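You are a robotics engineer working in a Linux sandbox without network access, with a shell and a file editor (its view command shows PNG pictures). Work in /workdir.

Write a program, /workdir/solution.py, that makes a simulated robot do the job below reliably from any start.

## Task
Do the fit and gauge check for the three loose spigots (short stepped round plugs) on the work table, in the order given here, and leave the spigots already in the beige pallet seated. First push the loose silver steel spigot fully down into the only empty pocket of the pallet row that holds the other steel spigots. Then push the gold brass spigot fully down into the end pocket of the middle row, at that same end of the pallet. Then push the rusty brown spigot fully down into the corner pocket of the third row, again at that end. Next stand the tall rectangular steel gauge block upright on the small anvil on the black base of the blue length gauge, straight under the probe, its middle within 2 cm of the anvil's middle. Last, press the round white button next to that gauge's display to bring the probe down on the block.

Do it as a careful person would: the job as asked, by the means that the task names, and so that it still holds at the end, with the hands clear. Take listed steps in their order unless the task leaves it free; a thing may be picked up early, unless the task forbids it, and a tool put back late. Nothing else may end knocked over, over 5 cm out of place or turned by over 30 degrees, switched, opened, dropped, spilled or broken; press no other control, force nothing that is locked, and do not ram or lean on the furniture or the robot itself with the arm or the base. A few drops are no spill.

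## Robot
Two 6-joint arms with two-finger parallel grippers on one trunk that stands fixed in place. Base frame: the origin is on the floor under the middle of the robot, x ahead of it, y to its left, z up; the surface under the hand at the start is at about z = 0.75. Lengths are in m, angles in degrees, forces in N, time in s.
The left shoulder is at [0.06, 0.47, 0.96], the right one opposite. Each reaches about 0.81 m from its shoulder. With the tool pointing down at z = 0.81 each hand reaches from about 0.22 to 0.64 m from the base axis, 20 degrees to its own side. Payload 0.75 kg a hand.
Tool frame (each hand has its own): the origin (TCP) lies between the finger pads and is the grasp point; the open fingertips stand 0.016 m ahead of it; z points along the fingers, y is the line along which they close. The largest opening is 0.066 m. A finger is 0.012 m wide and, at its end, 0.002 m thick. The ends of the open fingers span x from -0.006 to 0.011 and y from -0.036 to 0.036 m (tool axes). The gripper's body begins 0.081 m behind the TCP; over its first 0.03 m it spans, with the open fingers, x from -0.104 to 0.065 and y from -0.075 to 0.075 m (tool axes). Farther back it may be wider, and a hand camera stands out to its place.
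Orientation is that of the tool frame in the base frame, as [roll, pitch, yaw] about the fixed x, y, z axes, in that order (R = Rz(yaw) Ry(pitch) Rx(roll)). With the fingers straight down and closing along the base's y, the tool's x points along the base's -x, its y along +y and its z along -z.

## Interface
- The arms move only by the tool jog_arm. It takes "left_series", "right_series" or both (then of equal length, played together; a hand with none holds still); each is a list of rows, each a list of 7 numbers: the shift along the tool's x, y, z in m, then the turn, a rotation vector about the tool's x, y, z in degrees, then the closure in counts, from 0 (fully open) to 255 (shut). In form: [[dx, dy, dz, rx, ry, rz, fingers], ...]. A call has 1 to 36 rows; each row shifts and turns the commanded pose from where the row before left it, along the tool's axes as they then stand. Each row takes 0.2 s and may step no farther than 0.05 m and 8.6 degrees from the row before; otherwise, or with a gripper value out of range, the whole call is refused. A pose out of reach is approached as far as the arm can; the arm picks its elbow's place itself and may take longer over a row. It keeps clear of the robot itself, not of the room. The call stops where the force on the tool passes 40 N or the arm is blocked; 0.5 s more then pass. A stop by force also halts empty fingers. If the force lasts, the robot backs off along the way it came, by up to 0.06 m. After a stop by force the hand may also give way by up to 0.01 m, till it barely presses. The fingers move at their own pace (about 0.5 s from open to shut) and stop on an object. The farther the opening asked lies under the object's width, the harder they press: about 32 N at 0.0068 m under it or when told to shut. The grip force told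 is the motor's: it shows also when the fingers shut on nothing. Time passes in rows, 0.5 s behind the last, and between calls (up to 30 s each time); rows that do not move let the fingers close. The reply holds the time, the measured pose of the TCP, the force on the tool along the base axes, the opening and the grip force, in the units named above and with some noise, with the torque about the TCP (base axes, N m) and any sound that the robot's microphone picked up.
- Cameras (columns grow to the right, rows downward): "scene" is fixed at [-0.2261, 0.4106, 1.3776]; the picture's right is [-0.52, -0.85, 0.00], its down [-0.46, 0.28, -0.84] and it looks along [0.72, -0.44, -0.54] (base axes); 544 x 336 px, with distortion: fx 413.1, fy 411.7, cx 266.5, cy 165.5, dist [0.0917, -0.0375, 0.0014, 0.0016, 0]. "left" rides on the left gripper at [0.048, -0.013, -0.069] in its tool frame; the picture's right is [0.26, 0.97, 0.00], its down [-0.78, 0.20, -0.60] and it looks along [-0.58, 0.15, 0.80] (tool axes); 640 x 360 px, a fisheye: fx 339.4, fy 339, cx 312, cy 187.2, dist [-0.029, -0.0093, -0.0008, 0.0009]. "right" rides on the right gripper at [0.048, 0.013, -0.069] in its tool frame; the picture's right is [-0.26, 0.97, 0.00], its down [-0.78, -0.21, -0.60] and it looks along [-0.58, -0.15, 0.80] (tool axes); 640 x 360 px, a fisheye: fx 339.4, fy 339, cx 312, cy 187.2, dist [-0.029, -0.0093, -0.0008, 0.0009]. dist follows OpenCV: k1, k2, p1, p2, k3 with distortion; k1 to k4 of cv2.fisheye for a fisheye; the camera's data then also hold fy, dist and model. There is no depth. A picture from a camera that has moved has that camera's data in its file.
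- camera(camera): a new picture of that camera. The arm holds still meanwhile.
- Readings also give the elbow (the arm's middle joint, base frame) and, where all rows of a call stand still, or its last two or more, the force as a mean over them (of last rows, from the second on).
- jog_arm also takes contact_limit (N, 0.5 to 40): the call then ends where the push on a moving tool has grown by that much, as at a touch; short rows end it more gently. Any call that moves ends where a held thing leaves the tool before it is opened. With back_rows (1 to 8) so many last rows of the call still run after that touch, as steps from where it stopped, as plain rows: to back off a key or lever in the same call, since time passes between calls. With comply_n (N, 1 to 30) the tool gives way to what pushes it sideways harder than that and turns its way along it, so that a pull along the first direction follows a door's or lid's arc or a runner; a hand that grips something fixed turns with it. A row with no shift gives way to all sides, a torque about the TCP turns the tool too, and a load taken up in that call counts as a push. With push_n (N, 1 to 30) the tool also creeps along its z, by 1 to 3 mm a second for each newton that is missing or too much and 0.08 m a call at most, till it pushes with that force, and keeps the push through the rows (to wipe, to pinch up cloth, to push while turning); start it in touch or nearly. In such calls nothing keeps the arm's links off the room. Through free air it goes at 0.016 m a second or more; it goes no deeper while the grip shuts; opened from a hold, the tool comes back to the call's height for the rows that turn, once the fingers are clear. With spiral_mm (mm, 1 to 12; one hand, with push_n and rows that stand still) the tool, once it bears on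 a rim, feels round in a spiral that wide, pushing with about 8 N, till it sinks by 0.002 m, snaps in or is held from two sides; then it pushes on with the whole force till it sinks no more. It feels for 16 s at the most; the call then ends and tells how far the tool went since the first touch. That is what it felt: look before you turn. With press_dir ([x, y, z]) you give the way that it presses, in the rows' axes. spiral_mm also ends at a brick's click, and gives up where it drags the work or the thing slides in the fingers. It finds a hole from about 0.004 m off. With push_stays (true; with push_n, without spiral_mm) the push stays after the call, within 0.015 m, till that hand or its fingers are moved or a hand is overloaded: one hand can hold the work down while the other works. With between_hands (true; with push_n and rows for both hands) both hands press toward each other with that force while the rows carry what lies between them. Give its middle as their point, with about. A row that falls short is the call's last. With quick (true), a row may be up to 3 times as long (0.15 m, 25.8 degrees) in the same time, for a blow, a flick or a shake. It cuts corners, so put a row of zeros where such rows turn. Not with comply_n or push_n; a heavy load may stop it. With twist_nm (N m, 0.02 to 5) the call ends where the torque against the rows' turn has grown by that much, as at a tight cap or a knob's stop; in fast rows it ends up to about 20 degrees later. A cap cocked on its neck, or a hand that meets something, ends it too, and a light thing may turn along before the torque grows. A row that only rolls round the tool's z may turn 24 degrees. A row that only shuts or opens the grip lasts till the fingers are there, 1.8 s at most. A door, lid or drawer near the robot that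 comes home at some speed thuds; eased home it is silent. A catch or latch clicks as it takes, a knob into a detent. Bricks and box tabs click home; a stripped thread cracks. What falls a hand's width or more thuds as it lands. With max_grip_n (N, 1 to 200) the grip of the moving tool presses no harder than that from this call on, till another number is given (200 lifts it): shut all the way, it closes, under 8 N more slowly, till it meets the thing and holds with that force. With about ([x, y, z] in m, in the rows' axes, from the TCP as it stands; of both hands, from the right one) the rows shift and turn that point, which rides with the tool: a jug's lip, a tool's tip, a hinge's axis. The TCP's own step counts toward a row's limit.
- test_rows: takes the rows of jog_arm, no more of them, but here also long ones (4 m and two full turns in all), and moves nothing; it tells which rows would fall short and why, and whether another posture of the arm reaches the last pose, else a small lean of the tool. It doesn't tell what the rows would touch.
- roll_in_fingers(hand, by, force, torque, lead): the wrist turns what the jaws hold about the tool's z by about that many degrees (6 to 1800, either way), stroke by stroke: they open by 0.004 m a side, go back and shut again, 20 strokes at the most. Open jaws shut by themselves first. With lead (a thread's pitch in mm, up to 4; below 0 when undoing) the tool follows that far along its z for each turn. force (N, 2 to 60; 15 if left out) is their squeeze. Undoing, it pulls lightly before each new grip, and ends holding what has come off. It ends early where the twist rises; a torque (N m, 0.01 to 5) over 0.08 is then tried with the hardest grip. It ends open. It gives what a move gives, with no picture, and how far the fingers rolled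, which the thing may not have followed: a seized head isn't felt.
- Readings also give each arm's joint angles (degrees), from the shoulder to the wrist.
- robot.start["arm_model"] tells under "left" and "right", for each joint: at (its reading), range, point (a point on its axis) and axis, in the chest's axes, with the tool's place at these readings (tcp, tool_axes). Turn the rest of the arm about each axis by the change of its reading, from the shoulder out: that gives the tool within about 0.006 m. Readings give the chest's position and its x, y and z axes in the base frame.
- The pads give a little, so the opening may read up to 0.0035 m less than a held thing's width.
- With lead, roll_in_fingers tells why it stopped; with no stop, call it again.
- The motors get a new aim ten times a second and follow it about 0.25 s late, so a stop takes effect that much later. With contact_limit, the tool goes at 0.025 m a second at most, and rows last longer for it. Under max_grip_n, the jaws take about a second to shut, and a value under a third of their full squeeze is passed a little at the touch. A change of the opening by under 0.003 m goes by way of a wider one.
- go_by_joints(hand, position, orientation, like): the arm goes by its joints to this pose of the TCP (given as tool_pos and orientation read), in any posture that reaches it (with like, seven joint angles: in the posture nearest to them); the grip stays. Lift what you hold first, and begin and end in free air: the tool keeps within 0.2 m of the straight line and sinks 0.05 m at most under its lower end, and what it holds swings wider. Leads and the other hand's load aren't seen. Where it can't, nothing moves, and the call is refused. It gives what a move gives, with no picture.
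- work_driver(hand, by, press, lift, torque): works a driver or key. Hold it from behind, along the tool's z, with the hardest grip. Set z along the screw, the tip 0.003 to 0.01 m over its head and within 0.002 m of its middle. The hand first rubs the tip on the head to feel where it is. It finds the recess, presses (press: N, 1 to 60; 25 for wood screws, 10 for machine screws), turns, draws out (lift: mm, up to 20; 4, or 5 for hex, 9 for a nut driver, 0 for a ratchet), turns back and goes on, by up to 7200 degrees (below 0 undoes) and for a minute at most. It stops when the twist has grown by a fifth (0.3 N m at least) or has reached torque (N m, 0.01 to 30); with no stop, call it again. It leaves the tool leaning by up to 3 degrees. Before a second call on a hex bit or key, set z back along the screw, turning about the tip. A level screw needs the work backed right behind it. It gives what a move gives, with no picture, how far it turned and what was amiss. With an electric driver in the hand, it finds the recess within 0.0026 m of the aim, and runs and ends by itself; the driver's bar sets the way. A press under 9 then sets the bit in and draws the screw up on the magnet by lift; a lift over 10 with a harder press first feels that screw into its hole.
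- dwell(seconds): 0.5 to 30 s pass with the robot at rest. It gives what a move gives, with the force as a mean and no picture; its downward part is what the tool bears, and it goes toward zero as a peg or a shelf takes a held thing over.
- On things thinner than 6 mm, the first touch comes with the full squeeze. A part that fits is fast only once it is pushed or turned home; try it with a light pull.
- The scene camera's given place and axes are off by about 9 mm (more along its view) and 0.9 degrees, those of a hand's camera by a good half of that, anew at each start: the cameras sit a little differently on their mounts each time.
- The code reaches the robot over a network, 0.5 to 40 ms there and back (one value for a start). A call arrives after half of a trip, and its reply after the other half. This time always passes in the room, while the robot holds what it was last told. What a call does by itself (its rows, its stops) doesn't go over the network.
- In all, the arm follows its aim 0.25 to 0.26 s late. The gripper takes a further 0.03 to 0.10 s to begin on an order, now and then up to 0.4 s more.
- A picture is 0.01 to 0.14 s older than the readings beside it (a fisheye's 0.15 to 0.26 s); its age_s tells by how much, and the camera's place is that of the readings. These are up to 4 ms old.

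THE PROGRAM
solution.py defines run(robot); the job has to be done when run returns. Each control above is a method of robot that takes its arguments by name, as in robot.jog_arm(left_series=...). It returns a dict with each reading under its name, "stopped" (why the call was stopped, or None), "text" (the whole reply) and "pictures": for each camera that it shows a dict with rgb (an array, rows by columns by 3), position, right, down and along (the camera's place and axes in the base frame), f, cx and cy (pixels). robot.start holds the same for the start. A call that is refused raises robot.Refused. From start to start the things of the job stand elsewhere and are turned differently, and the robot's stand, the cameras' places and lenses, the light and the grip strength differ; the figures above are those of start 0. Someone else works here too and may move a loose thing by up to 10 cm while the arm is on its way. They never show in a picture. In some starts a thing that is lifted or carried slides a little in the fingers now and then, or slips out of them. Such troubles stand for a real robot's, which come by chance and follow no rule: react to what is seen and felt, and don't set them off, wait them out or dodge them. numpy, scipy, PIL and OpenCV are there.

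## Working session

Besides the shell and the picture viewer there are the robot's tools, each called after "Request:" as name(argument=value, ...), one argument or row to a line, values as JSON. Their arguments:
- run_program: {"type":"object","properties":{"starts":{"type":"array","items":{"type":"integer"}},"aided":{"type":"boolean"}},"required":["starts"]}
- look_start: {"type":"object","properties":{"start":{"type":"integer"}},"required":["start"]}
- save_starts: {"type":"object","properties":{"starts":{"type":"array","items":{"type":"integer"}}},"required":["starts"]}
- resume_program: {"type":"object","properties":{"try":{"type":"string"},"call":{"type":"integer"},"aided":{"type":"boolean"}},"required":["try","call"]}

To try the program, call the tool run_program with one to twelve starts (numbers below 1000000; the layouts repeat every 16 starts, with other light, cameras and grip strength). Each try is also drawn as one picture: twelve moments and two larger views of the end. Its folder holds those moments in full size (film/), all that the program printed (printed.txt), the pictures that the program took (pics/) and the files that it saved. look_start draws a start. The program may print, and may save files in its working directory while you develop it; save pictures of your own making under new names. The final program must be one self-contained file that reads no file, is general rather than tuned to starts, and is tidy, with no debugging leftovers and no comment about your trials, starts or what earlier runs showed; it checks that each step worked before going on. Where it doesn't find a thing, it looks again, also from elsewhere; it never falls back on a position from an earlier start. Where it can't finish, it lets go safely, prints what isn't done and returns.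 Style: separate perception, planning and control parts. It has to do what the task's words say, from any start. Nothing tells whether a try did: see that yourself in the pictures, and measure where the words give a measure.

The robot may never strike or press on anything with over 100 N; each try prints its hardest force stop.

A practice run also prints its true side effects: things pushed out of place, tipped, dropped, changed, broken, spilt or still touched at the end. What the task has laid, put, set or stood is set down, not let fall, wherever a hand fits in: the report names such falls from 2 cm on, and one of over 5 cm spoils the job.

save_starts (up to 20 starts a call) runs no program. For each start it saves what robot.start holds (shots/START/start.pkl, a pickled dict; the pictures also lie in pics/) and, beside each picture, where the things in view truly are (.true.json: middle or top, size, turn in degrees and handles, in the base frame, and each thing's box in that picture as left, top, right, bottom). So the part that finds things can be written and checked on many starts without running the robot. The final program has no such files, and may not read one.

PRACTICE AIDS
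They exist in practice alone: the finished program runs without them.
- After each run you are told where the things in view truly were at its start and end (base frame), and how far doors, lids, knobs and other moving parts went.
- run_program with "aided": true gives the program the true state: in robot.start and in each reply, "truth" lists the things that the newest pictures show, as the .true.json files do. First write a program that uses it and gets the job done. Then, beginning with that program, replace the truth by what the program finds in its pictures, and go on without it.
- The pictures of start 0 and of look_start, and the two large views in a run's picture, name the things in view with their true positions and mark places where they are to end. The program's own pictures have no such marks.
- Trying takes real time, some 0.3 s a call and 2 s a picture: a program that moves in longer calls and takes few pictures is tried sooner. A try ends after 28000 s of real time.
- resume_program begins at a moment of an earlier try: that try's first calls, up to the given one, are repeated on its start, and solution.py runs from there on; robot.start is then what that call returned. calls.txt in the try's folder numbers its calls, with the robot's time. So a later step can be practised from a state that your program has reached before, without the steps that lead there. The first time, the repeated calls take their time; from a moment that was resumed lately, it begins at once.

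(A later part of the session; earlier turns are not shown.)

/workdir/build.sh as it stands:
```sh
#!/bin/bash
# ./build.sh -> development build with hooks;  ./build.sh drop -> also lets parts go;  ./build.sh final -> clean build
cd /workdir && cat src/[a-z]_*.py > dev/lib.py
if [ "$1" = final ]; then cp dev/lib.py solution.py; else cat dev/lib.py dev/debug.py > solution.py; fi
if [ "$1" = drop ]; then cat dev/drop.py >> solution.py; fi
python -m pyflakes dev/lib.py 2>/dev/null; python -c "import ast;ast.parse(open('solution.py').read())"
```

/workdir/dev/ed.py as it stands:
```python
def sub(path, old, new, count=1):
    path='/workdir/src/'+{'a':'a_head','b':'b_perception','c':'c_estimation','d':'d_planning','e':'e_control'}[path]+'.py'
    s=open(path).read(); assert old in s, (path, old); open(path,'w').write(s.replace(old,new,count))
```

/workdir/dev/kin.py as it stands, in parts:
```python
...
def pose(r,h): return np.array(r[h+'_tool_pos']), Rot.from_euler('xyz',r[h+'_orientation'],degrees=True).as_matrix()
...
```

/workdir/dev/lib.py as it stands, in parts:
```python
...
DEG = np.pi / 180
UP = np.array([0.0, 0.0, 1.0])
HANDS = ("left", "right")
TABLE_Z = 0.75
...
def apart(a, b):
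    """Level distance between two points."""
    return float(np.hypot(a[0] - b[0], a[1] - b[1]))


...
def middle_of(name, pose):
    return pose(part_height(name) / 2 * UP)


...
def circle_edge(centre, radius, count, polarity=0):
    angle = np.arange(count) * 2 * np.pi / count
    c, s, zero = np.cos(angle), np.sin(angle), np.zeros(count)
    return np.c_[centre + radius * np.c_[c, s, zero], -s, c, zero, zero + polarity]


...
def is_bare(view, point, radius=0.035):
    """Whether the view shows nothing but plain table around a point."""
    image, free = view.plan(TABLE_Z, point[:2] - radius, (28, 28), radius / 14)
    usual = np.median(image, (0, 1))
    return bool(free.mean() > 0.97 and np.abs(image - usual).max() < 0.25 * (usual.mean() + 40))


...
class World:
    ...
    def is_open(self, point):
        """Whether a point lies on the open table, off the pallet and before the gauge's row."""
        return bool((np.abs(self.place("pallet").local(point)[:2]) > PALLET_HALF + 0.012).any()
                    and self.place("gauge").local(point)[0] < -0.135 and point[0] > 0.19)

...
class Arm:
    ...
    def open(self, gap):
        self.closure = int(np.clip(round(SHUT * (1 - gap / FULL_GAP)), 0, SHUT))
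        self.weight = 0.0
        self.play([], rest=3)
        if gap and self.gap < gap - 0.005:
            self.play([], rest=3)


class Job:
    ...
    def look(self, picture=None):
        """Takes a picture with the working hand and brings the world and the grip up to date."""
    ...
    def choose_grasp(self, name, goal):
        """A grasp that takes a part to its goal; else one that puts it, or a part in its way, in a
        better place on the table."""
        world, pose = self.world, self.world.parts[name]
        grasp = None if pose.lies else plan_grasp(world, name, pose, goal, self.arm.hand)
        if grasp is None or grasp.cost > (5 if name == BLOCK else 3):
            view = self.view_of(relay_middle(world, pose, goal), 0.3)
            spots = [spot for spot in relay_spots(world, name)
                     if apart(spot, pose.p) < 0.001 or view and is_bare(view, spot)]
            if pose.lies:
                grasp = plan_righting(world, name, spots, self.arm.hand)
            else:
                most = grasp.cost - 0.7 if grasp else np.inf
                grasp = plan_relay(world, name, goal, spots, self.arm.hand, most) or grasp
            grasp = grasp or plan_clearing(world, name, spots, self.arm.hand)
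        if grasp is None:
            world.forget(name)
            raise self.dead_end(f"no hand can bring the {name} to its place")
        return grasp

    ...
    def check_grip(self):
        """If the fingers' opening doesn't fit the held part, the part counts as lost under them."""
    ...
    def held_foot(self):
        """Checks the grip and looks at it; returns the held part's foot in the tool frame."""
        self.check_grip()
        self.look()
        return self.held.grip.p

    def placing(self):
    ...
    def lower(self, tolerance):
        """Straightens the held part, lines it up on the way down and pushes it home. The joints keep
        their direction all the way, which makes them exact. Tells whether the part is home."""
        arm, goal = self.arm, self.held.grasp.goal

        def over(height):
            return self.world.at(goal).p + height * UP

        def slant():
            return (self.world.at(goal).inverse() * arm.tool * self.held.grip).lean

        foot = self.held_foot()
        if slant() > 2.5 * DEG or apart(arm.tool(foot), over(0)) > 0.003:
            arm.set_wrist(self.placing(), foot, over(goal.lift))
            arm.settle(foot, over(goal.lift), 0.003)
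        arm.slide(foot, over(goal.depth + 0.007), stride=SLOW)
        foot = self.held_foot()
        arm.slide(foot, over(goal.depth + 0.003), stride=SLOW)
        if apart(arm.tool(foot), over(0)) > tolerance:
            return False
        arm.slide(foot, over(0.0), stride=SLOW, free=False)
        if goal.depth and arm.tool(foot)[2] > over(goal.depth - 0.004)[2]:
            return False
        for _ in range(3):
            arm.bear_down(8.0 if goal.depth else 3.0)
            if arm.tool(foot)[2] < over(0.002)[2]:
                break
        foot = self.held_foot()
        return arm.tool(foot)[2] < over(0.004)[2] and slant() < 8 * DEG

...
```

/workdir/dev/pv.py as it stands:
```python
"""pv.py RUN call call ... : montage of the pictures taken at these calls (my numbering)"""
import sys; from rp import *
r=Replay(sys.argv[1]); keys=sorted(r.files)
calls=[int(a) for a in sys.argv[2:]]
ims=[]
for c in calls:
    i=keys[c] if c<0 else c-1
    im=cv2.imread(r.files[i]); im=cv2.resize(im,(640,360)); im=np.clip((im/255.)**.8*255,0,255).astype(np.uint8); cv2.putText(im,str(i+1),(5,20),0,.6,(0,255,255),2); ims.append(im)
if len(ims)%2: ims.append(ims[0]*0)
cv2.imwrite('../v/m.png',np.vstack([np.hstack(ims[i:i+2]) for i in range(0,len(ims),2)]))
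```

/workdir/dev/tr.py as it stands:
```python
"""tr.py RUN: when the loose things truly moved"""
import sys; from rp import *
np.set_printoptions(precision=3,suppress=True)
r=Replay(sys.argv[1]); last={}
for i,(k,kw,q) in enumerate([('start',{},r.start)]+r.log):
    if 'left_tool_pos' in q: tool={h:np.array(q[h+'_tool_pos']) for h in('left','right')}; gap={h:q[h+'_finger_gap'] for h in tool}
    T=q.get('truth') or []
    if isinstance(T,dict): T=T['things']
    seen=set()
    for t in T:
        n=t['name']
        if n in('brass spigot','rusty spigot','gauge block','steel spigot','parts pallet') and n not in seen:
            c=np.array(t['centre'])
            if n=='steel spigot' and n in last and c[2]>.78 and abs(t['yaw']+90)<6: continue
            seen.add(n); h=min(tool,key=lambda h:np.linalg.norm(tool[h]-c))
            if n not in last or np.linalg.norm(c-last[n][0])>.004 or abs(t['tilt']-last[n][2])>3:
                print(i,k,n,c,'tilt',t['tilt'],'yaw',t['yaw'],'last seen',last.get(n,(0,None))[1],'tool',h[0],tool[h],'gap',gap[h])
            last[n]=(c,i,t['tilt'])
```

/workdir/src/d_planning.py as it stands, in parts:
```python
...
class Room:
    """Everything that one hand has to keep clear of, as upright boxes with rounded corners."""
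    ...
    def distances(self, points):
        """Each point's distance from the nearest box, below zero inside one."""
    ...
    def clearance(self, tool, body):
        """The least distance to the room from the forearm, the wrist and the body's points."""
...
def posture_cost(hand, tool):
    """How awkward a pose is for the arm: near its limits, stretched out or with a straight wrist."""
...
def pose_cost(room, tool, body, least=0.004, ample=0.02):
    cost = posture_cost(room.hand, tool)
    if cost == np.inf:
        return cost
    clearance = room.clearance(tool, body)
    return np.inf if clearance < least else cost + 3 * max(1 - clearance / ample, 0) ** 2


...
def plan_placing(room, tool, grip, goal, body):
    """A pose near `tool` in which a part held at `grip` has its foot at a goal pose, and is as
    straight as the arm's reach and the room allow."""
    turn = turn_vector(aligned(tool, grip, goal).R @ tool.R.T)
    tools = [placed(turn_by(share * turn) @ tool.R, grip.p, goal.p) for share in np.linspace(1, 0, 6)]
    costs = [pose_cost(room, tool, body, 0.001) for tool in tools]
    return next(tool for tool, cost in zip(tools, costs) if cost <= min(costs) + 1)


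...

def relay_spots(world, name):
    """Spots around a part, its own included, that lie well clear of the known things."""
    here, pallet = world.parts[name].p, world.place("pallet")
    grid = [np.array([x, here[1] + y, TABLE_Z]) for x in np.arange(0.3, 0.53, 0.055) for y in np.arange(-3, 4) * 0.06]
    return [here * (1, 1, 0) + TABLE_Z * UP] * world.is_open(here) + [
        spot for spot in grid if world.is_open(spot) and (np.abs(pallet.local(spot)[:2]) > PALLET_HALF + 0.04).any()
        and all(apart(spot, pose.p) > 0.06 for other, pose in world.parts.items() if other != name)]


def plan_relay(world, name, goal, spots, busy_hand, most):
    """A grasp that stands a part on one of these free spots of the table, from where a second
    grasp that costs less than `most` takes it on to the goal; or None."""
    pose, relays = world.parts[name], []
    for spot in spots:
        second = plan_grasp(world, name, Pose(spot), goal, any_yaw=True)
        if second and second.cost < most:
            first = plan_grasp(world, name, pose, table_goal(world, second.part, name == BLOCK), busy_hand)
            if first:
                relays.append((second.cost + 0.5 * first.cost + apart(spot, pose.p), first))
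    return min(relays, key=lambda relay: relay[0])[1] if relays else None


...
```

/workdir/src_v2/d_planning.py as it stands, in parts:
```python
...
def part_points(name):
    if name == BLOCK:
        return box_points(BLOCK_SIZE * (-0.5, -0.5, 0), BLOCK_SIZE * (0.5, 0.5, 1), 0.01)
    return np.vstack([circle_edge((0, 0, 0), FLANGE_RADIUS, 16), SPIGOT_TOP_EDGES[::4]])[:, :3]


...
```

```bash
cd /workdir && sed -n '/DROP gauge/,$p' runs/014_start30/trace.txt | cut -c1-170 | sed 's/np.float64//g; s/array//g' | tr -s ' ' | head -120; cd dev; python tr.py 014_start30 | grep gauge | head -24
```

```text
DROP gauge block 2 mm before the edge
 [209] drive r n=6 head [ 1 -1 1 0 0 0] err [-0. -0.33 0.19 -0.38 -0.25 0.21] mm [0.8 0.1 1.2] F [11.7, 9.3, -5.9]
Setback: dropped for the test.
SETBACK
 [211 right]
 [214] drive r n=15 head [-1 -1 1 1 -1 1] err [-0.01 -0.07 -0.01 0.04 0.22 0.03] mm [-0.6 -0.1 0.4] F [12.7, 4.0, -1.7]
 [215 right]
 note_parts {}
 locate_fallen None
 [217] drive r n=8 head [-1 -1 1 1 -1 1] err [-0.08 -0.09 0.04 0.1 0.13 0.2 ] mm [-0.5 -0.2 0.2] F [11.6, 3.8, -1.3]
 [218 right]
 note_parts {}
 locate_fallen None
 [220] drive r n=16 head [-1 -1 1 -1 -1 -1] err [ 0.03 0.02 -0.05 0.41 0.01 -0.17] mm [-0. 1. 0.] F [13.4, 1.7, -2.6]
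 [221 right]
 note_parts {}
 locate_fallen ('0.47 1.00', ([ 0.3656, -0.4148, 0.7693]), 91, ([-0.6016, 0.7986, -0.0172]))
 [223] drive r n=11 head [-1 -1 -1 1 1 1] err [-0.2 -0.24 -0.02 0.15 -0.16 -0.04] mm [ 0.7 -0.4 1.2] F [-1.3, 0.5, -9.7]
 [224 right]
 choose_grasp ('gauge block', 'right', 3.54, False)
 [226] drive r n=22 head [ 1 1 1 -1 -1 -1] err [ 0.1 0.24 0.04 -0.41 -0.04 0.32] mm [ 0.4 0.2 -0.7] F [2.5, 3.4, 5.6]
 [227 right]
 note_parts {}
 inspect [ 0.6 1.3 -0.7]
 [228] drive r n=7 head [-1 1 1 0 0 0] err [-0.14 -0.1 0.08 -0.2 0.09 0.23] mm [ 0.5 -1. 0.7] F [0.3, 1.9, 4.0]
 [229 right]
 inspect [ 0.9 0.5 -1. ]
 [230] drive r n=4 head [-1 1 -1 0 0 0] err [ 0.14 -0.08 0.23 0.05 0.03 0.03] mm [-1.4 -0.4 0.1] F [-6.8, -8.1, 5.6]
 [231 right]
 inspect [ 0.9 1. -0.8]
 [233] drive r n=4 head [ 0 -1 1 0 0 0] err [-0.03 0.22 0.27 -0.04 0.07 -0.09] mm [-1.7 -2.1 -1.4] F [9.3, 8.1, -14.3]
 [234 right]
 fit_held ('0.85 0.75', ([ 0.2, 0.2, 0.1, -0.2, -0.7, 0.4]))
 note_parts {}
 [236] drive r n=42 head [ 0 1 1 1 -1 -1] err [ 0.1 0.44 -0.05 0.15 -0.33 -0.25] mm [-0.1 -0. -2.5] F [2.7, -2.4, 2.4]
 [237 right]
 fit_held ('0.82 0.75', ([-0. , 0.1, -0.1, -0.2, 0.4, 0. ]))
 held_foot (([ 0. , 0.2, 32.5]), (0.3))
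 [238] drive r n=13 head [ 0 1 -1 0 0 0] err [-0.77 -0.14 -0.14 -0.43 -0.34 0.14] mm [ 1.1 -5.4 -0.3] F [-11.5, 8.6, 4.2]
 [239 right]
 fit_held ('0.97 0.67', ([-9. , -0.4, 4. , 0.3, 21. , -0.6]))
 held_foot (([-3.6, -3. , 11.3]), (21.1))
 [240] drive r n=5 head [ 1 1 -1 0 0 0] err [ 0.02 1.03 -0.22 0.37 -0.57 -0.52] mm [ 0.1 -0.7 -5.6] F [-19.8, 0.3, 20.2]
 [241] drive r n=5 head [-1 1 -1 0 0 0] err [-0.01 1.26 -0.26 0.19 -0.86 -0.23] mm [-0.6 -1.4 -7.6] F [-21.8, 4.2, 31.5]
 bear_down (3.0, [-21.0, 2.0, 29.1], ([ 0.3724, -0.4027, 0.7808]))
 bear_down (3.0, [-16.8, 0.7, 27.2], ([ 0.3726, -0.4025, 0.7808]))
 bear_down (3.0, [-17.1, 0.6, 27.4], ([ 0.3728, -0.4023, 0.7807]))
 [245 right]
 fit_held ('0.89 0.67', ([-0.5, 0.1, 0.5, -0.2, -0.4, -0.8]))
 held_foot (([1.6, 1.9, 8. ]), (19.9))
 lower (np.False_, (([1.6, 1.9, 8. ]), (19.9)))
 [246] drive r n=3 head [ 0 -1 1 0 0 0] err [-0.15 -0.43 0.23 -0.27 1.6 1.12] mm [-2.7 3.1 5. ] F [11.7, -3.4, -14.7]
 [247 right]
 fit_held ('0.96 0.67', ([ 0.5, 0.1, 0.1, 0.5, -0.8, -0.1]))
 held_foot (([ 6.2, -2.2, 24.7]), (19.9))
 [248] drive r n=3 head [ 1 -1 1 0 0 0] err [-0.15 0.06 0.01 -0.56 -0.21 0.4 ] mm [-1.3 -1.1 -1.3] F [9.4, -5.2, -15.1]
 [249] drive r n=13 head [-1 1 -1 0 0 0] err [ 0.02 0.06 0.04 -0.13 -0.11 -0.36] mm [-0.8 0. -0.7] F [-11.9, 3.6, 11.8]
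 [250 right]
 fit_held ('0.94 0.67', ([-0.2, 0.1, -0.1, -0.4, 0.1, 0.4]))
 held_foot (([ 0.5, -0.1, 7.7]), (20.6))
 [251] drive r n=3 head [ 0 1 -1 0 0 0] err [ 0.12 0.54 0.07 0.26 -0.64 -0.27] mm [-1.1 -0.4 -4. ] F [-14.2, -1.6, 23.0]
 [252] drive r n=4 head [-1 1 -1 0 0 0] err [ 0.22 0.81 -0.14 0.05 -0.92 0.15] mm [-1. -0.6 -5.8] F [-18.8, 3.6, 32.1]
 bear_down (3.0, [-19.7, 5.2, 31.4], ([ 0.3715, -0.4028, 0.7784]))
 bear_down (3.0, [-20.8, 4.4, 31.5], ([ 0.3716, -0.4027, 0.7781]))
 bear_down (3.0, [-16.1, 2.0, 30.3], ([ 0.3719, -0.4026, 0.778 ]))
 [256 right]
 fit_held ('0.92 0.67', ([-0.8, -0.1, 1.3, -0.2, 0.2, -0.2]))
 held_foot (([2. , 0.9, 6.7]), (19.4))
 lower (np.False_, (([2. , 0.9, 6.7]), (19.4)))
 [257] drive r n=3 head [ 0 -1 1 0 0 0] err [-0.16 -0.18 0.25 -0.08 1.89 0.07] mm [-2.6 4.4 4.7] F [11.1, -4.6, -14.3]
 [258 right]
 fit_held ('0.96 0.69', ([ 0.5, 0.1, 0.1, 0.6, -1.1, 0.1]))
 held_foot (([ 5.9, -4.4, 25.2]), (20.2))
 [259] drive r n=2 head [ 1 -1 1 0 0 0] err [0.12 0.09 0.07 0.06 0.07 0.12] mm [-0.7 1. -0.3] F [10.1, -4.6, -15.2]
 [260] drive r n=12 head [ 0 1 -1 0 0 0] err [-0.05 -0.16 -0.19 -0.9 -0.23 0.19] mm [-0.4 -1.2 -0.2] F [-13.3, 0.9, 13.3]
 [261 right]
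 fit_held ('0.93 0.69', ([-0.2, 0.1, 0.1, -0.3, -0.1, 0.8]))
 held_foot (([0.2, 1.4, 7.3]), (19.6))
 [262] drive r n=3 head [-1 1 -1 0 0 0] err [ 0. 0.53 -0.03 0.24 -0.62 0.22] mm [-0.4 -1.1 -3.8] F [-12.4, 0.8, 23.6]
 [263] drive r n=4 head [-1 1 -1 0 0 0] err [-0.06 0.44 0.2 0.11 -0.72 -0.18] mm [-2. -1.2 -4.1] F [-18.3, 2.9, 32.4]
 bear_down (3.0, [-14.7, 2.6, 31.3], ([ 0.3724, -0.4024, 0.775 ]))
 bear_down (3.0, [-14.8, 1.6, 32.2], ([ 0.3724, -0.4026, 0.7744]))
 bear_down (3.0, [-13.7, 2.5, 29.3], ([ 0.3721, -0.4028, 0.7737]))
 [267 right]
 fit_held ('0.49 0.69', ([-1.6, 0. , 1.4, 0. , 2.6, 0.2]))
 held_foot (([1.6, 0.1, 4.2]), (21.0))
 lower (np.False_, (([1.6, 0.1, 4.2]), (21.0)))
 [268] drive r n=4 head [ 0 -1 1 0 0 0] err [-0.48 -0.24 -0.12 -0.18 1.63 0.05] mm [0.5 1.1 5.1] F [10.4, -3.8, -15.5]
 [269 right]
 fit_held ('0.93 0.69', ([ 1.8, -0.3, 2.2, -0.5, -7.9, -1.1]))
 held_foot (([ 3.3, 0.2, 26.3]), (14.8))
 [270] drive r n=5 head [-1 1 -1 0 0 0] err [-0.01 -0.99 0.23 -0.43 -0.21 0.22] mm [-0.2 -0.6 3.2] F [-8.4, 6.2, 3.7]
 [271] drive r n=10 head [ 0 1 -1 0 0 0] err [ 0.07 1.03 -0.29 0.17 -0.88 -2.36] mm [-0.5 -0.8 -6.9] F [-18.9, 1.3, 35.0]
 [272 right]
 fit_held ('0.94 0.69', ([-1.6, 0.5, -0.5, 0.4, 1.8, 0.2]))
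 held_foot (([-1. , 0.1, 13.6]), (1.4))
Setback: the right arm stopped (stopped in row 4 (right hand): the force on the tool passed its limit at 40 N (the readings are from after the stop); the commanded pose i
SETBACK
 [274 right]
 [275] drive r n=2 head [ 0 -1 1 0 0 0] err [-0.01 0.96 -0.25 0.22 0.19 0.92] mm [-0.2 0.5 -3.3] F [8.9, -4.1, -16.1]
 [276 right]
 fit_held ('0.85 0.69', ([-0. , -0.1, -0. , 0.1, -0.1, -0.1]))
 note_parts {}
 [278] drive r n=4 head [ 0 1 -1 1 -1 -1] err [-0.16 -0.18 -0.04 -0.11 -0.4 -0.38] mm [ 0.6 -1.8 -0.5] F [-7.2, 2.6, 5.0]
 [279 right]
 fit_held ('0.88 0.69', ([ 0.6, -0.2, 0.2, -0.2, -1.1, 0.2]))
 held_foot (([-0.4, 2.6, 30.7]), (1.6))
Setback: the right arm stopped (stopped in row 14 (right hand): the force on the tool passed its limit at 40 N (the readings are from after the stop); the commanded pose 
SETBACK
 [281 right]
 [282] drive r n=2 head [ 0 -1 1 0 0 0] err [-0.23 1.46 -0.2 0.19 0.35 0.34] mm [-1.6 0.4 -5. ] F [10.1, -2.6, -16.8]
 [283 right]
 fit_held ('0.91 0.69', ([-0.8, 0.3, -0.2, 0.3, 1.4, -0.3]))
 note_parts {}
 [286] drive r n=34 head [ 1 -1 1 -1 -1 -1] err [-0.55 0.56 -0.19 0.26 -0.24 -0.15] mm [ 0.5 -1.9 -2.7] F [10.8, 7.0, -11.5]
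 [287 right]
 fit_held ('0.93 0.69', ([ 0.7, 0.2, 0.1, -0.1, -0.5, 1.7]))
 held_foot (([-0.5, 2. , 32. ]), (90.8))
 [288] drive r n=13 head [-1 1 -1 0 0 0] err [ 0.18 -0.22 -0.02 0.25 0.66 0.4 ] mm [-0.8 -0.5 1.6] F [-10.2, -5.9, 1.4]
 [289 right]
0 start gauge block [ 0.31  -0.308  0.775] tilt 0 yaw 95.0 last seen None tool r [ 0.323 -0.397  1.065] gap 0.066
205 jog_arm gauge block [ 0.312 -0.306  0.806] tilt 4 yaw 95.0 last seen 204 tool r [ 0.311 -0.293  0.817] gap 0.0297
207 jog_arm gauge block [ 0.375 -0.438  0.822] tilt 1 yaw 109.0 last seen 206 tool r [ 0.373 -0.425  0.832] gap 0.0297
208 jog_arm gauge block [ 0.353 -0.395  0.767] tilt 90 yaw 36.0 last seen 207 tool r [ 0.374 -0.425  0.835] gap 0.0658
233 jog_arm gauge block [ 0.356 -0.393  0.798] tilt 89 yaw 44.0 last seen 232 tool r [ 0.347 -0.377  0.805] gap 0.0297
235 jog_arm gauge block [ 0.323 -0.396  0.835] tilt 12 yaw 82.0 last seen 234 tool r [ 0.322 -0.401  0.849] gap 0.0297
236 jog_arm gauge block [ 0.367 -0.417  0.806] tilt 1 yaw 70.0 last seen 235 tool r [ 0.362 -0.422  0.819] gap 0.0297
238 jog_arm gauge block [ 0.367 -0.412  0.783] tilt 23 yaw 72.0 last seen 237 tool r [ 0.363 -0.418  0.793] gap 0.0297
240 jog_arm gauge block [ 0.371 -0.409  0.781] tilt 23 yaw 73.0 last seen 239 tool r [ 0.367 -0.414  0.791] gap 0.0297
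246 jog_arm gauge block [ 0.376 -0.412  0.797] tilt 22 yaw 71.0 last seen 245 tool r [ 0.371 -0.417  0.806] gap 0.0297
248 jog_arm gauge block [ 0.369 -0.408  0.803] tilt 23 yaw 67.0 last seen 247 tool r [ 0.363 -0.412  0.813] gap 0.0297
249 jog_arm gauge block [ 0.37  -0.409  0.78 ] tilt 22 yaw 68.0 last seen 248 tool r [ 0.365 -0.413  0.789] gap 0.0297
257 jog_arm gauge block [ 0.374 -0.414  0.797] tilt 22 yaw 67.0 last seen 256 tool r [ 0.368 -0.417  0.805] gap 0.0297
259 jog_arm gauge block [ 0.369 -0.41   0.802] tilt 22 yaw 67.0 last seen 258 tool r [ 0.363 -0.414  0.811] gap 0.0297
260 jog_arm gauge block [ 0.369 -0.408  0.78 ] tilt 22 yaw 69.0 last seen 259 tool r [ 0.364 -0.412  0.788] gap 0.0297
268 jog_arm gauge block [ 0.371 -0.411  0.799] tilt 17 yaw 67.0 last seen 267 tool r [ 0.365 -0.414  0.803] gap 0.0297
270 jog_arm gauge block [ 0.365 -0.416  0.8  ] tilt 3 yaw 69.0 last seen 269 tool r [ 0.359 -0.42   0.803] gap 0.0297
271 jog_arm gauge block [ 0.367 -0.416  0.788] tilt 2 yaw 68.0 last seen 270 tool r [ 0.361 -0.42   0.79 ] gap 0.0297
275 jog_arm gauge block [ 0.368 -0.417  0.807] tilt 2 yaw 68.0 last seen 274 tool r [ 0.362 -0.421  0.81 ] gap 0.0297
278 jog_arm gauge block [ 0.367 -0.415  0.804] tilt 1 yaw 69.0 last seen 277 tool r [ 0.361 -0.419  0.807] gap 0.0297
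280 jog_arm gauge block [ 0.369 -0.417  0.791] tilt 5 yaw 68.0 last seen 279 tool r [ 0.363 -0.422  0.793] gap 0.0297
282 jog_arm gauge block [ 0.371 -0.418  0.809] tilt 2 yaw 69.0 last seen 281 tool r [ 0.365 -0.422  0.811] gap 0.0297
285 jog_arm gauge block [ 0.368 -0.392  0.799] tilt 91 yaw -38.0 last seen 284 tool r [ 0.369 -0.385  0.805] gap 0.0297
286 jog_arm gauge block [ 0.352 -0.395  0.8  ] tilt 91 yaw -7.0 last seen 285 tool r [ 0.349 -0.387  0.807] gap 0.0297Exception ignored on flushing sys.stdout:
BrokenPipeError: [Errno 32] Broken pipe
```

```bash
cd /workdir && sed -n '/\[289 right/,/\[420 right/p' runs/014_start30/trace.txt | grep -v -e 'right\]' -e note_parts -e SETBACK -e bear_down| cut -c1-150 | sed 's/np.float64//g; s/array//g; s/err \[.*\] mm/mm/; s/head \[[-0-9 ]*\]//' | tr -s ' ' | head -64; cd dev; python pv.py 014_start30 237 239 320 340
```

```text
 fit_held ('0.84 0.69', ([-0.2, 0.1, -0.1, 0.5, 0.4, 0. ]))
 held_foot (([1.1, 0.6, 5.4]), (90.6))
 [290] drive r n=2 mm [0.7 0.1 1.4] F [-9.4, -7.1, 1.1]
 [291] drive r n=1 mm [ 0.7 0.2 -0.1] F [-9.8, -4.3, 5.7]
 fit_held ('0.86 0.69', ([ 0.2, -0.3, -0.1, -0.5, -0.2, -1. ]))
 held_foot (([ 0.5, -0.1, -0.5]), (90.3))
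 lower (np.True_, (([ 0.5, -0.1, -0.5]), (90.3)))
 [294] drive r n=1 mm [-0.2 -0. -0.2] F [3.0, 0.6, -3.6]
 [296] drive r n=7 mm [ 0.1 -1. -1.6] F [10.4, 6.0, -8.4]
 confirm (True, '0.98 1.00', ([ 0.5, -0.6, -0.7]))
 [299] drive r n=19 mm [ 0.9 -0.8 0.8] F [-1.3, 1.7, -10.2]
 choose_grasp ('gauge block', 'right', 3.79, False)
 [302] drive r n=22 mm [1.2 0.6 3.2] F [2.3, 2.7, 5.9]
 inspect [-0.1 1.2 -0.1]
 [304] drive r n=6 mm [ 1.2 -0.7 1.8] F [2.2, 1.6, 4.8]
 [305] drive r n=1 mm [-1.1 0.1 0. ] F [1.3, 3.8, -7.5]
 inspect [ 0.5 0.7 -0.6]
 [307] drive r n=4 mm [0.8 1.4 1.4] F [-8.1, -6.1, 6.8]
 [308] drive r n=1 mm [-2.5 -0. -1.7] F [1.0, 0.6, -9.6]
 [309] drive r n=1 mm [0.9 2.8 0. ] F [4.6, 3.1, 2.9]
 inspect [ 0.3 0.8 -0.5]
 [311] drive r n=1 mm [-0.7 -0.8 -0.5] F [-1.0, -3.1, -2.5]
 [313] drive r n=4 mm [ 2.7 -0. -0.3] F [7.8, 6.2, -13.4]
 fit_held ('0.86 0.75', ([ 0. , 0.2, 0.1, 0.2, -0.4, 0.9]))
 [316] drive r n=43 mm [-1. 0.4 -1.9] F [3.9, -2.2, 1.8]
 fit_held ('0.83 0.75', ([ 0. , -0.2, 0.3, -0.5, -1. , -0.7]))
 held_foot (([ 1.4, -0.3, 32.3]), (1.6))
 [318] drive r n=13 mm [-5.6 -6.1 -9.7] F [-12.9, 9.9, 26.7]
 fit_held ('0.86 0.67', ([-8.8, -0. , 4.5, -0.6, 19. , -0.5]))
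 held_foot (([ 4., -2., 21.]), (16.3))
 [320] drive r n=10 mm [ 2.9 -0.6 -3.4] F [-20.2, 3.2, 27.6]
Setback: the right arm stopped (stopped in row 5 (right hand): the force on the tool passed its limit at 40 N (the readings are from after the stop); 
 [323] drive r n=4 mm [-1.9 1. -3.2] F [8.0, -0.9, -15.3]
 fit_held ('0.97 0.69', ([-2.8, -0.3, 2.8, 0.3, 6. , -0.6]))
 [326] drive r n=4 mm [-0.8 -0.6 2.2] F [-5.5, 1.7, 3.1]
 fit_held ('0.96 0.69', ([-0.1, -0. , -0. , 0.1, 0.1, -0.1]))
 held_foot (([ 0.5, 0.6, 27.8]), (25.5))
 [328] drive r n=3 mm [-1. 0.4 -0.6] F [12.4, -2.8, -13.9]
 [329] drive r n=12 mm [-0.1 0.1 -1.3] F [-11.3, 2.4, 13.6]
 fit_held ('0.97 0.69', ([-0.2, 0.1, 0. , 0.3, 0.1, 0.4]))
 held_foot (([-0.1, 0. , 8.4]), (25.1))
 [331] drive r n=3 mm [-0.2 -0.2 -4.6] F [-17.9, 2.5, 25.0]
 [332] drive r n=4 mm [-0.5 -0.8 -4.4] F [-20.9, 4.0, 31.8]
 fit_held ('0.57 0.67', ([-1.4, 0.1, 2.3, 0.1, -3.8, -0.4]))
 held_foot (([0.9, 0.9, 6.7]), (20.2))
 lower (np.False_, (([0.9, 0.9, 6.7]), (20.2)))
 [337] drive r n=3 mm [-1.1 4.4 4.5] F [7.8, -2.3, -15.7]
 fit_held ('0.96 0.69', ([-0.7, 0. , 1.4, 0.1, 3.6, -0. ]))
 held_foot (([ 3. , -4.6, 27.1]), (25.3))
 [339] drive r n=9 mm [-1.2 -1.7 -5.8] F [-8.4, 6.4, 26.9]
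 [340] drive r n=1 mm [-1.5 -1.2 -6.3] F [5.2, 2.4, 27.0]
Setback: the right arm stopped (stopped in row 3 (right hand): the force on the tool passed its limit at 40 N (the readings are from after the stop); 
 fit_held ('0.85 0.69', ([-1.7, 0.5, -0.8, -0.2, 1.2, 0.4]))
Setback: there is no free way for the gauge block.
 [345] drive r n=2 mm [-0.4 0.7 -1.9] F [9.1, -5.7, -17.3]
 fit_held ('0.66 0.67', ([-0.1, 0.1, -0. , 0.1, -0. , 0.4]))
 [349] drive r n=35 mm [ 1.2 -1.2 4.2] F [-0.8, -0.8, 1.3]
 fit_held ('0.84 0.69', ([ 0.8, -0.2, 0.7, 0.1, -0.6, 0.3]))
 held_foot (([-1.3, 2. , 24.9]), (91.0))
 [351] drive r n=10 mm [1.5 0.4 3.5] F [-11.5, -4.8, 0.5]
 fit_held ('0.86 0.69', ([ 0.1, 0. , 0. , -0. , -0.1, -0.2]))
 held_foot (([-1.6, -0.5, 3.3]), (90.3))
 [353] drive r n=1 mm [2.5 1.4 2. ] F [-10.1, -3.8, 3.1]
 [354] drive r n=2 mm [-0.3 -0. -0.2] F [-11.6, -7.1, 5.8]Traceback (most recent call last):
  File "/workdir/dev/pv.py", line 8, in <module>
    im=cv2.imread(r.files[i]); im=cv2.resize(im,(640,360)); im=np.clip((im/255.)**.8*255,0,255).astype(np.uint8); cv2.putText(im,str(i+1),(5,20),0,.6,(0,255,255),2); ims.append(im)
                  ~~~~~~~^^^
KeyError: 319
```

View /workdir/v/m.png

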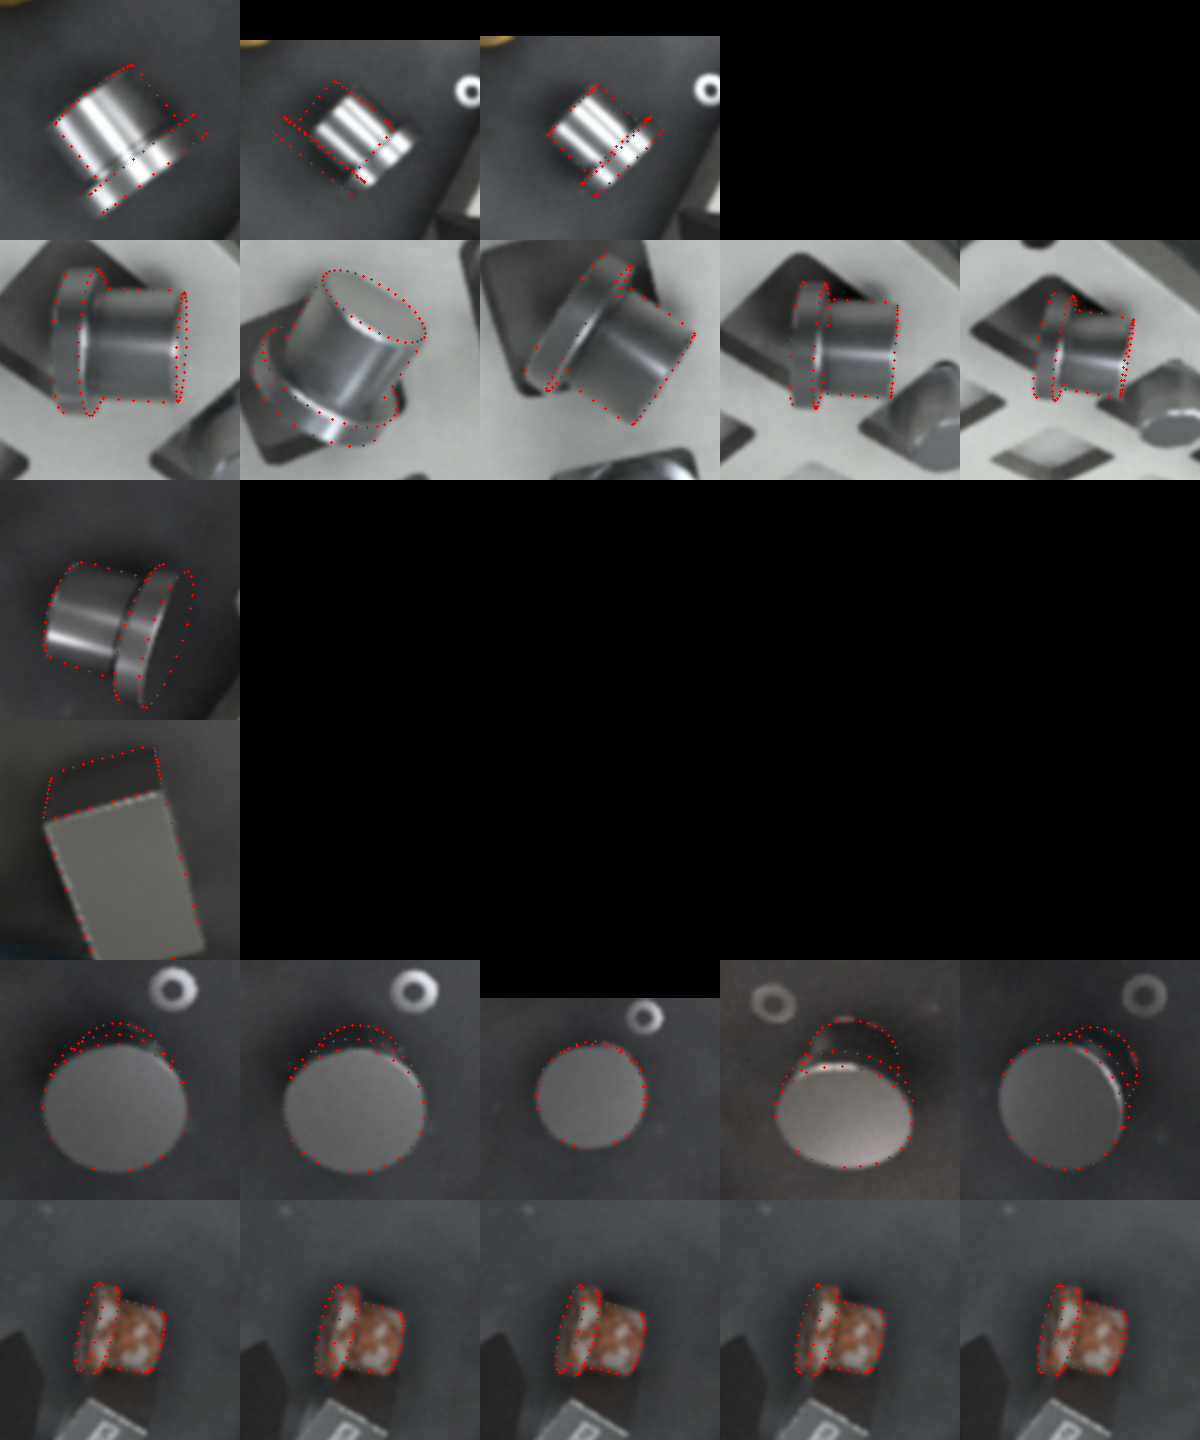

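```bash
cd /workdir/dev && python - <<'E'
from ed import sub
s=open('../src/d_planning.py').read()
a=s.index('def relay_spots'); b=s.index('def plan_relay')
s=s[:a]+'''def relay_spots(world, name):
    """Spots on the table around a part, its own included, that lie well clear of the known things."""
    here, room = middle_of(name, world.parts[name]), Room(world, HANDS[0], name)
    grid = [here[:2]] + [(x, here[1] + y) for x in np.arange(0.3, 0.53, 0.055) for y in np.arange(-3, 4) * 0.06]
    ring = circle_edge(0.012 * UP, 0.032, 12)[:, :3]
    spots = [np.array([x, y, TABLE_Z]) for x, y in grid]
    return [spot for spot in spots if world.is_open(spot) and room.distances(spot + ring).min() > 0.011]


'''+s[b:]
open('../src/d_planning.py','w').write(s)
sub('d','''    costs = [pose_cost(room, tool, body, 0.001) for tool in tools]
    return next(tool for tool, cost in zip(tools, costs) if cost <= min(costs) + 1)''','''    costs = [posture_cost(room.hand, tool) + 500 * max(0.004 - room.clearance(tool, body), 0) for tool in tools]
    return next(tool for tool, cost in zip(tools, costs) if cost <= min(costs) + 1)''')
sub('e','''                     if apart(spot, pose.p) < 0.001 or view and is_bare(view, spot)]''','''                     if apart(spot, middle_of(name, pose)) < 0.001 or view and is_bare(view, spot)]''')
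sub('e','''        """Checks the grip and looks at it; returns the held part's foot in the tool frame."""
        self.check_grip()
        self.look()
        return self.held.grip.p
''','''        """Checks the grip and looks at it. Returns the held part's foot in the tool frame, taken
        as much lower as a slant brings its edge."""
        self.check_grip()
        self.look()
        name, grip, grasp, _ = self.held
        tool = self.arm.tool
        now, home = ((part_points(name) @ pose.R[2]).min() for pose in (tool * grip, grasp.goal.pose))
        return grip.p + (now - home) * tool.R[2]
''')
sub('e','''slant() < 8 * DEG''','''slant() < (7 if goal.depth else 20) * DEG''')
E
cd .. && ./build.sh drop && for s in 18 26 24; do echo == $s; grep -e Setback -e DROP -e choose_grasp -e locate_fallen -e confirm runs/014_start$s/trace.txt | cut -c1-110 | sed 's/array//g' | tr -s ' ' | tr '\n' ';' | sed 's/choose_grasp/G/g; s/locate_fallen/F/g; s/confirm ([^;]*/ok/g'; echo; done; cd dev;  python tr.py 014_start26 | grep -v '^0' | awk '$1>175 && $1<190' | cut -c1-120;  python tr.py 014_start24 | awk '$1>178 && $1<190'| cut -c1-120; python tr.py 014_start18 | awk '$1>300 && $1<315'| cut -c1-120
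```

```text
== 18
 G ('steel spigot', 'right', 1.16, True); ok; G ('brass spigot', 'right', 1.09, True); ok; G ('rusty spigot', 'right', 2.43, True);DROP rusty spigot 10 mm before the edge;Setback: dropped for the test.; F None; F None; F None; F ('0.53 1.00', ([ 0.4594, -0.1227, 0.7825]), 180, ([ 0.0001, 0.0012, -1. ])); G ('rusty spigot', 'right', 1.44, False); ok; G ('rusty spigot', 'right', 4.2, False); ok; G ('rusty spigot', 'right', 2.2, True); ok; G ('gauge block', 'right', 3.69, True);DROP gauge block 9 mm before the edge;Setback: dropped for the test.; F None; F ('0.40 1.00', ([ 0.4838, -0.1734, 0.7657]), 89, ([ 0.9523, -0.3042, 0.0229])); G ('gauge block', 'right', 0.2, False); ok; G ('gauge block', 'right', 1.57, False);Setback: the gauge block has moved.; G ('gauge block', 'right', 1.69, False); ok; G ('gauge block', 'right', 3.77, True);Setback: the right arm stopped (stopped in row 17 (right hand): the held thing left the tool; the commanded po; G ('gauge block', 'right', 3.71, True); ok;
== 26
 G ('steel spigot', 'right', 0.93, True);DROP steel spigot 1 mm before the edge;Setback: dropped for the test.; F None; F None; F None; F ('0.33 1.00', ([ 0.3156, -0.2381, 0.7812]), 180, ([ 0.0014, 0.0013, -1. ])); G ('steel spigot', 'right', 3.22, False); ok; G ('steel spigot', 'right', 4.65, False); ok; G ('steel spigot', 'right', 0.44, True); ok; G ('brass spigot', 'right', 0.42, True); ok; G ('rusty spigot', 'right', 0.45, True);Setback: the right arm stopped (stopped in row 7 (right hand): the held thing left the tool; the commanded pos; F None; F None; G ('rusty spigot', 'right', 0.44, True); ok; G ('gauge block', 'right', 3.84, True);DROP gauge block -0 mm before the edge;Setback: dropped for the test.; F ('0.34 1.00', ([ 0.5342, -0.2548, 0.7712]), 0, ([-0.0001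, -0.0003, 1. ])); G ('gauge block', 'right', 2.94, True); ok;
== 24
 G ('steel spigot', 'right', 0.94, True); ok; G ('brass spigot', 'right', 0.69, True); ok; G ('rusty spigot', 'right', 1.89, True);DROP rusty spigot 1 mm before the edge;Setback: dropped for the test.; F ('0.37 1.00', ([ 0.4456, -0.1403, 0.7822]), 180, ([ 0.0014, -0.0017, -1. ])); G ('rusty spigot', 'right', 4.83, False); ok; ok; G ('rusty spigot', 'right', 4.3, False); ok; G ('rusty spigot', 'right', 1.67, True);Setback: the right arm stopped (stopped in row 14 (right hand): the held thing left the tool; the commanded po; G ('rusty spigot', 'right', 1.65, True); ok; G ('gauge block', 'right', 5.34, True);Setback: the gauge block has moved.; G ('gauge block', 'right', 5.23, True);DROP gauge block -0 mm before the edge;Setback: dropped for the test.; F None; F ('0.39 1.00', ([ 0.5654, -0.1016, 0.7688]), 90, ([-0.9972, -0.0749, -0.0027])); G ('gauge block', 'right', 4.46, False); ok; G ('gauge block', 'right', 0.31, False); ok; G ('gauge block', 'right', 5.21, True); ok;
184 jog_arm rusty spigot [ 0.465 -0.317  0.797] tilt 3 yaw -61.0 last seen 183 tool r [ 0.468 -0.319  0.814] gap 0.0293
186 jog_arm rusty spigot [ 0.493 -0.278  0.765] tilt 0 yaw -67.0 last seen 185 tool r [ 0.477 -0.219  0.819] gap 0.0
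308 jog_arm gauge block [ 0.355 -0.249  0.804] tilt 4 yaw -154.0 last seen 307 tool r [ 0.356 -0.237  0.82 ] gap 0.0348
310 jog_arm gauge block [ 0.471 -0.226  0.775] tilt 0 yaw -131.0 last seen 309 tool r [ 0.53  -0.189  0.844] gap 0.0
```

```bash
cd /workdir && ./build.sh
```

```text
(no output)
```

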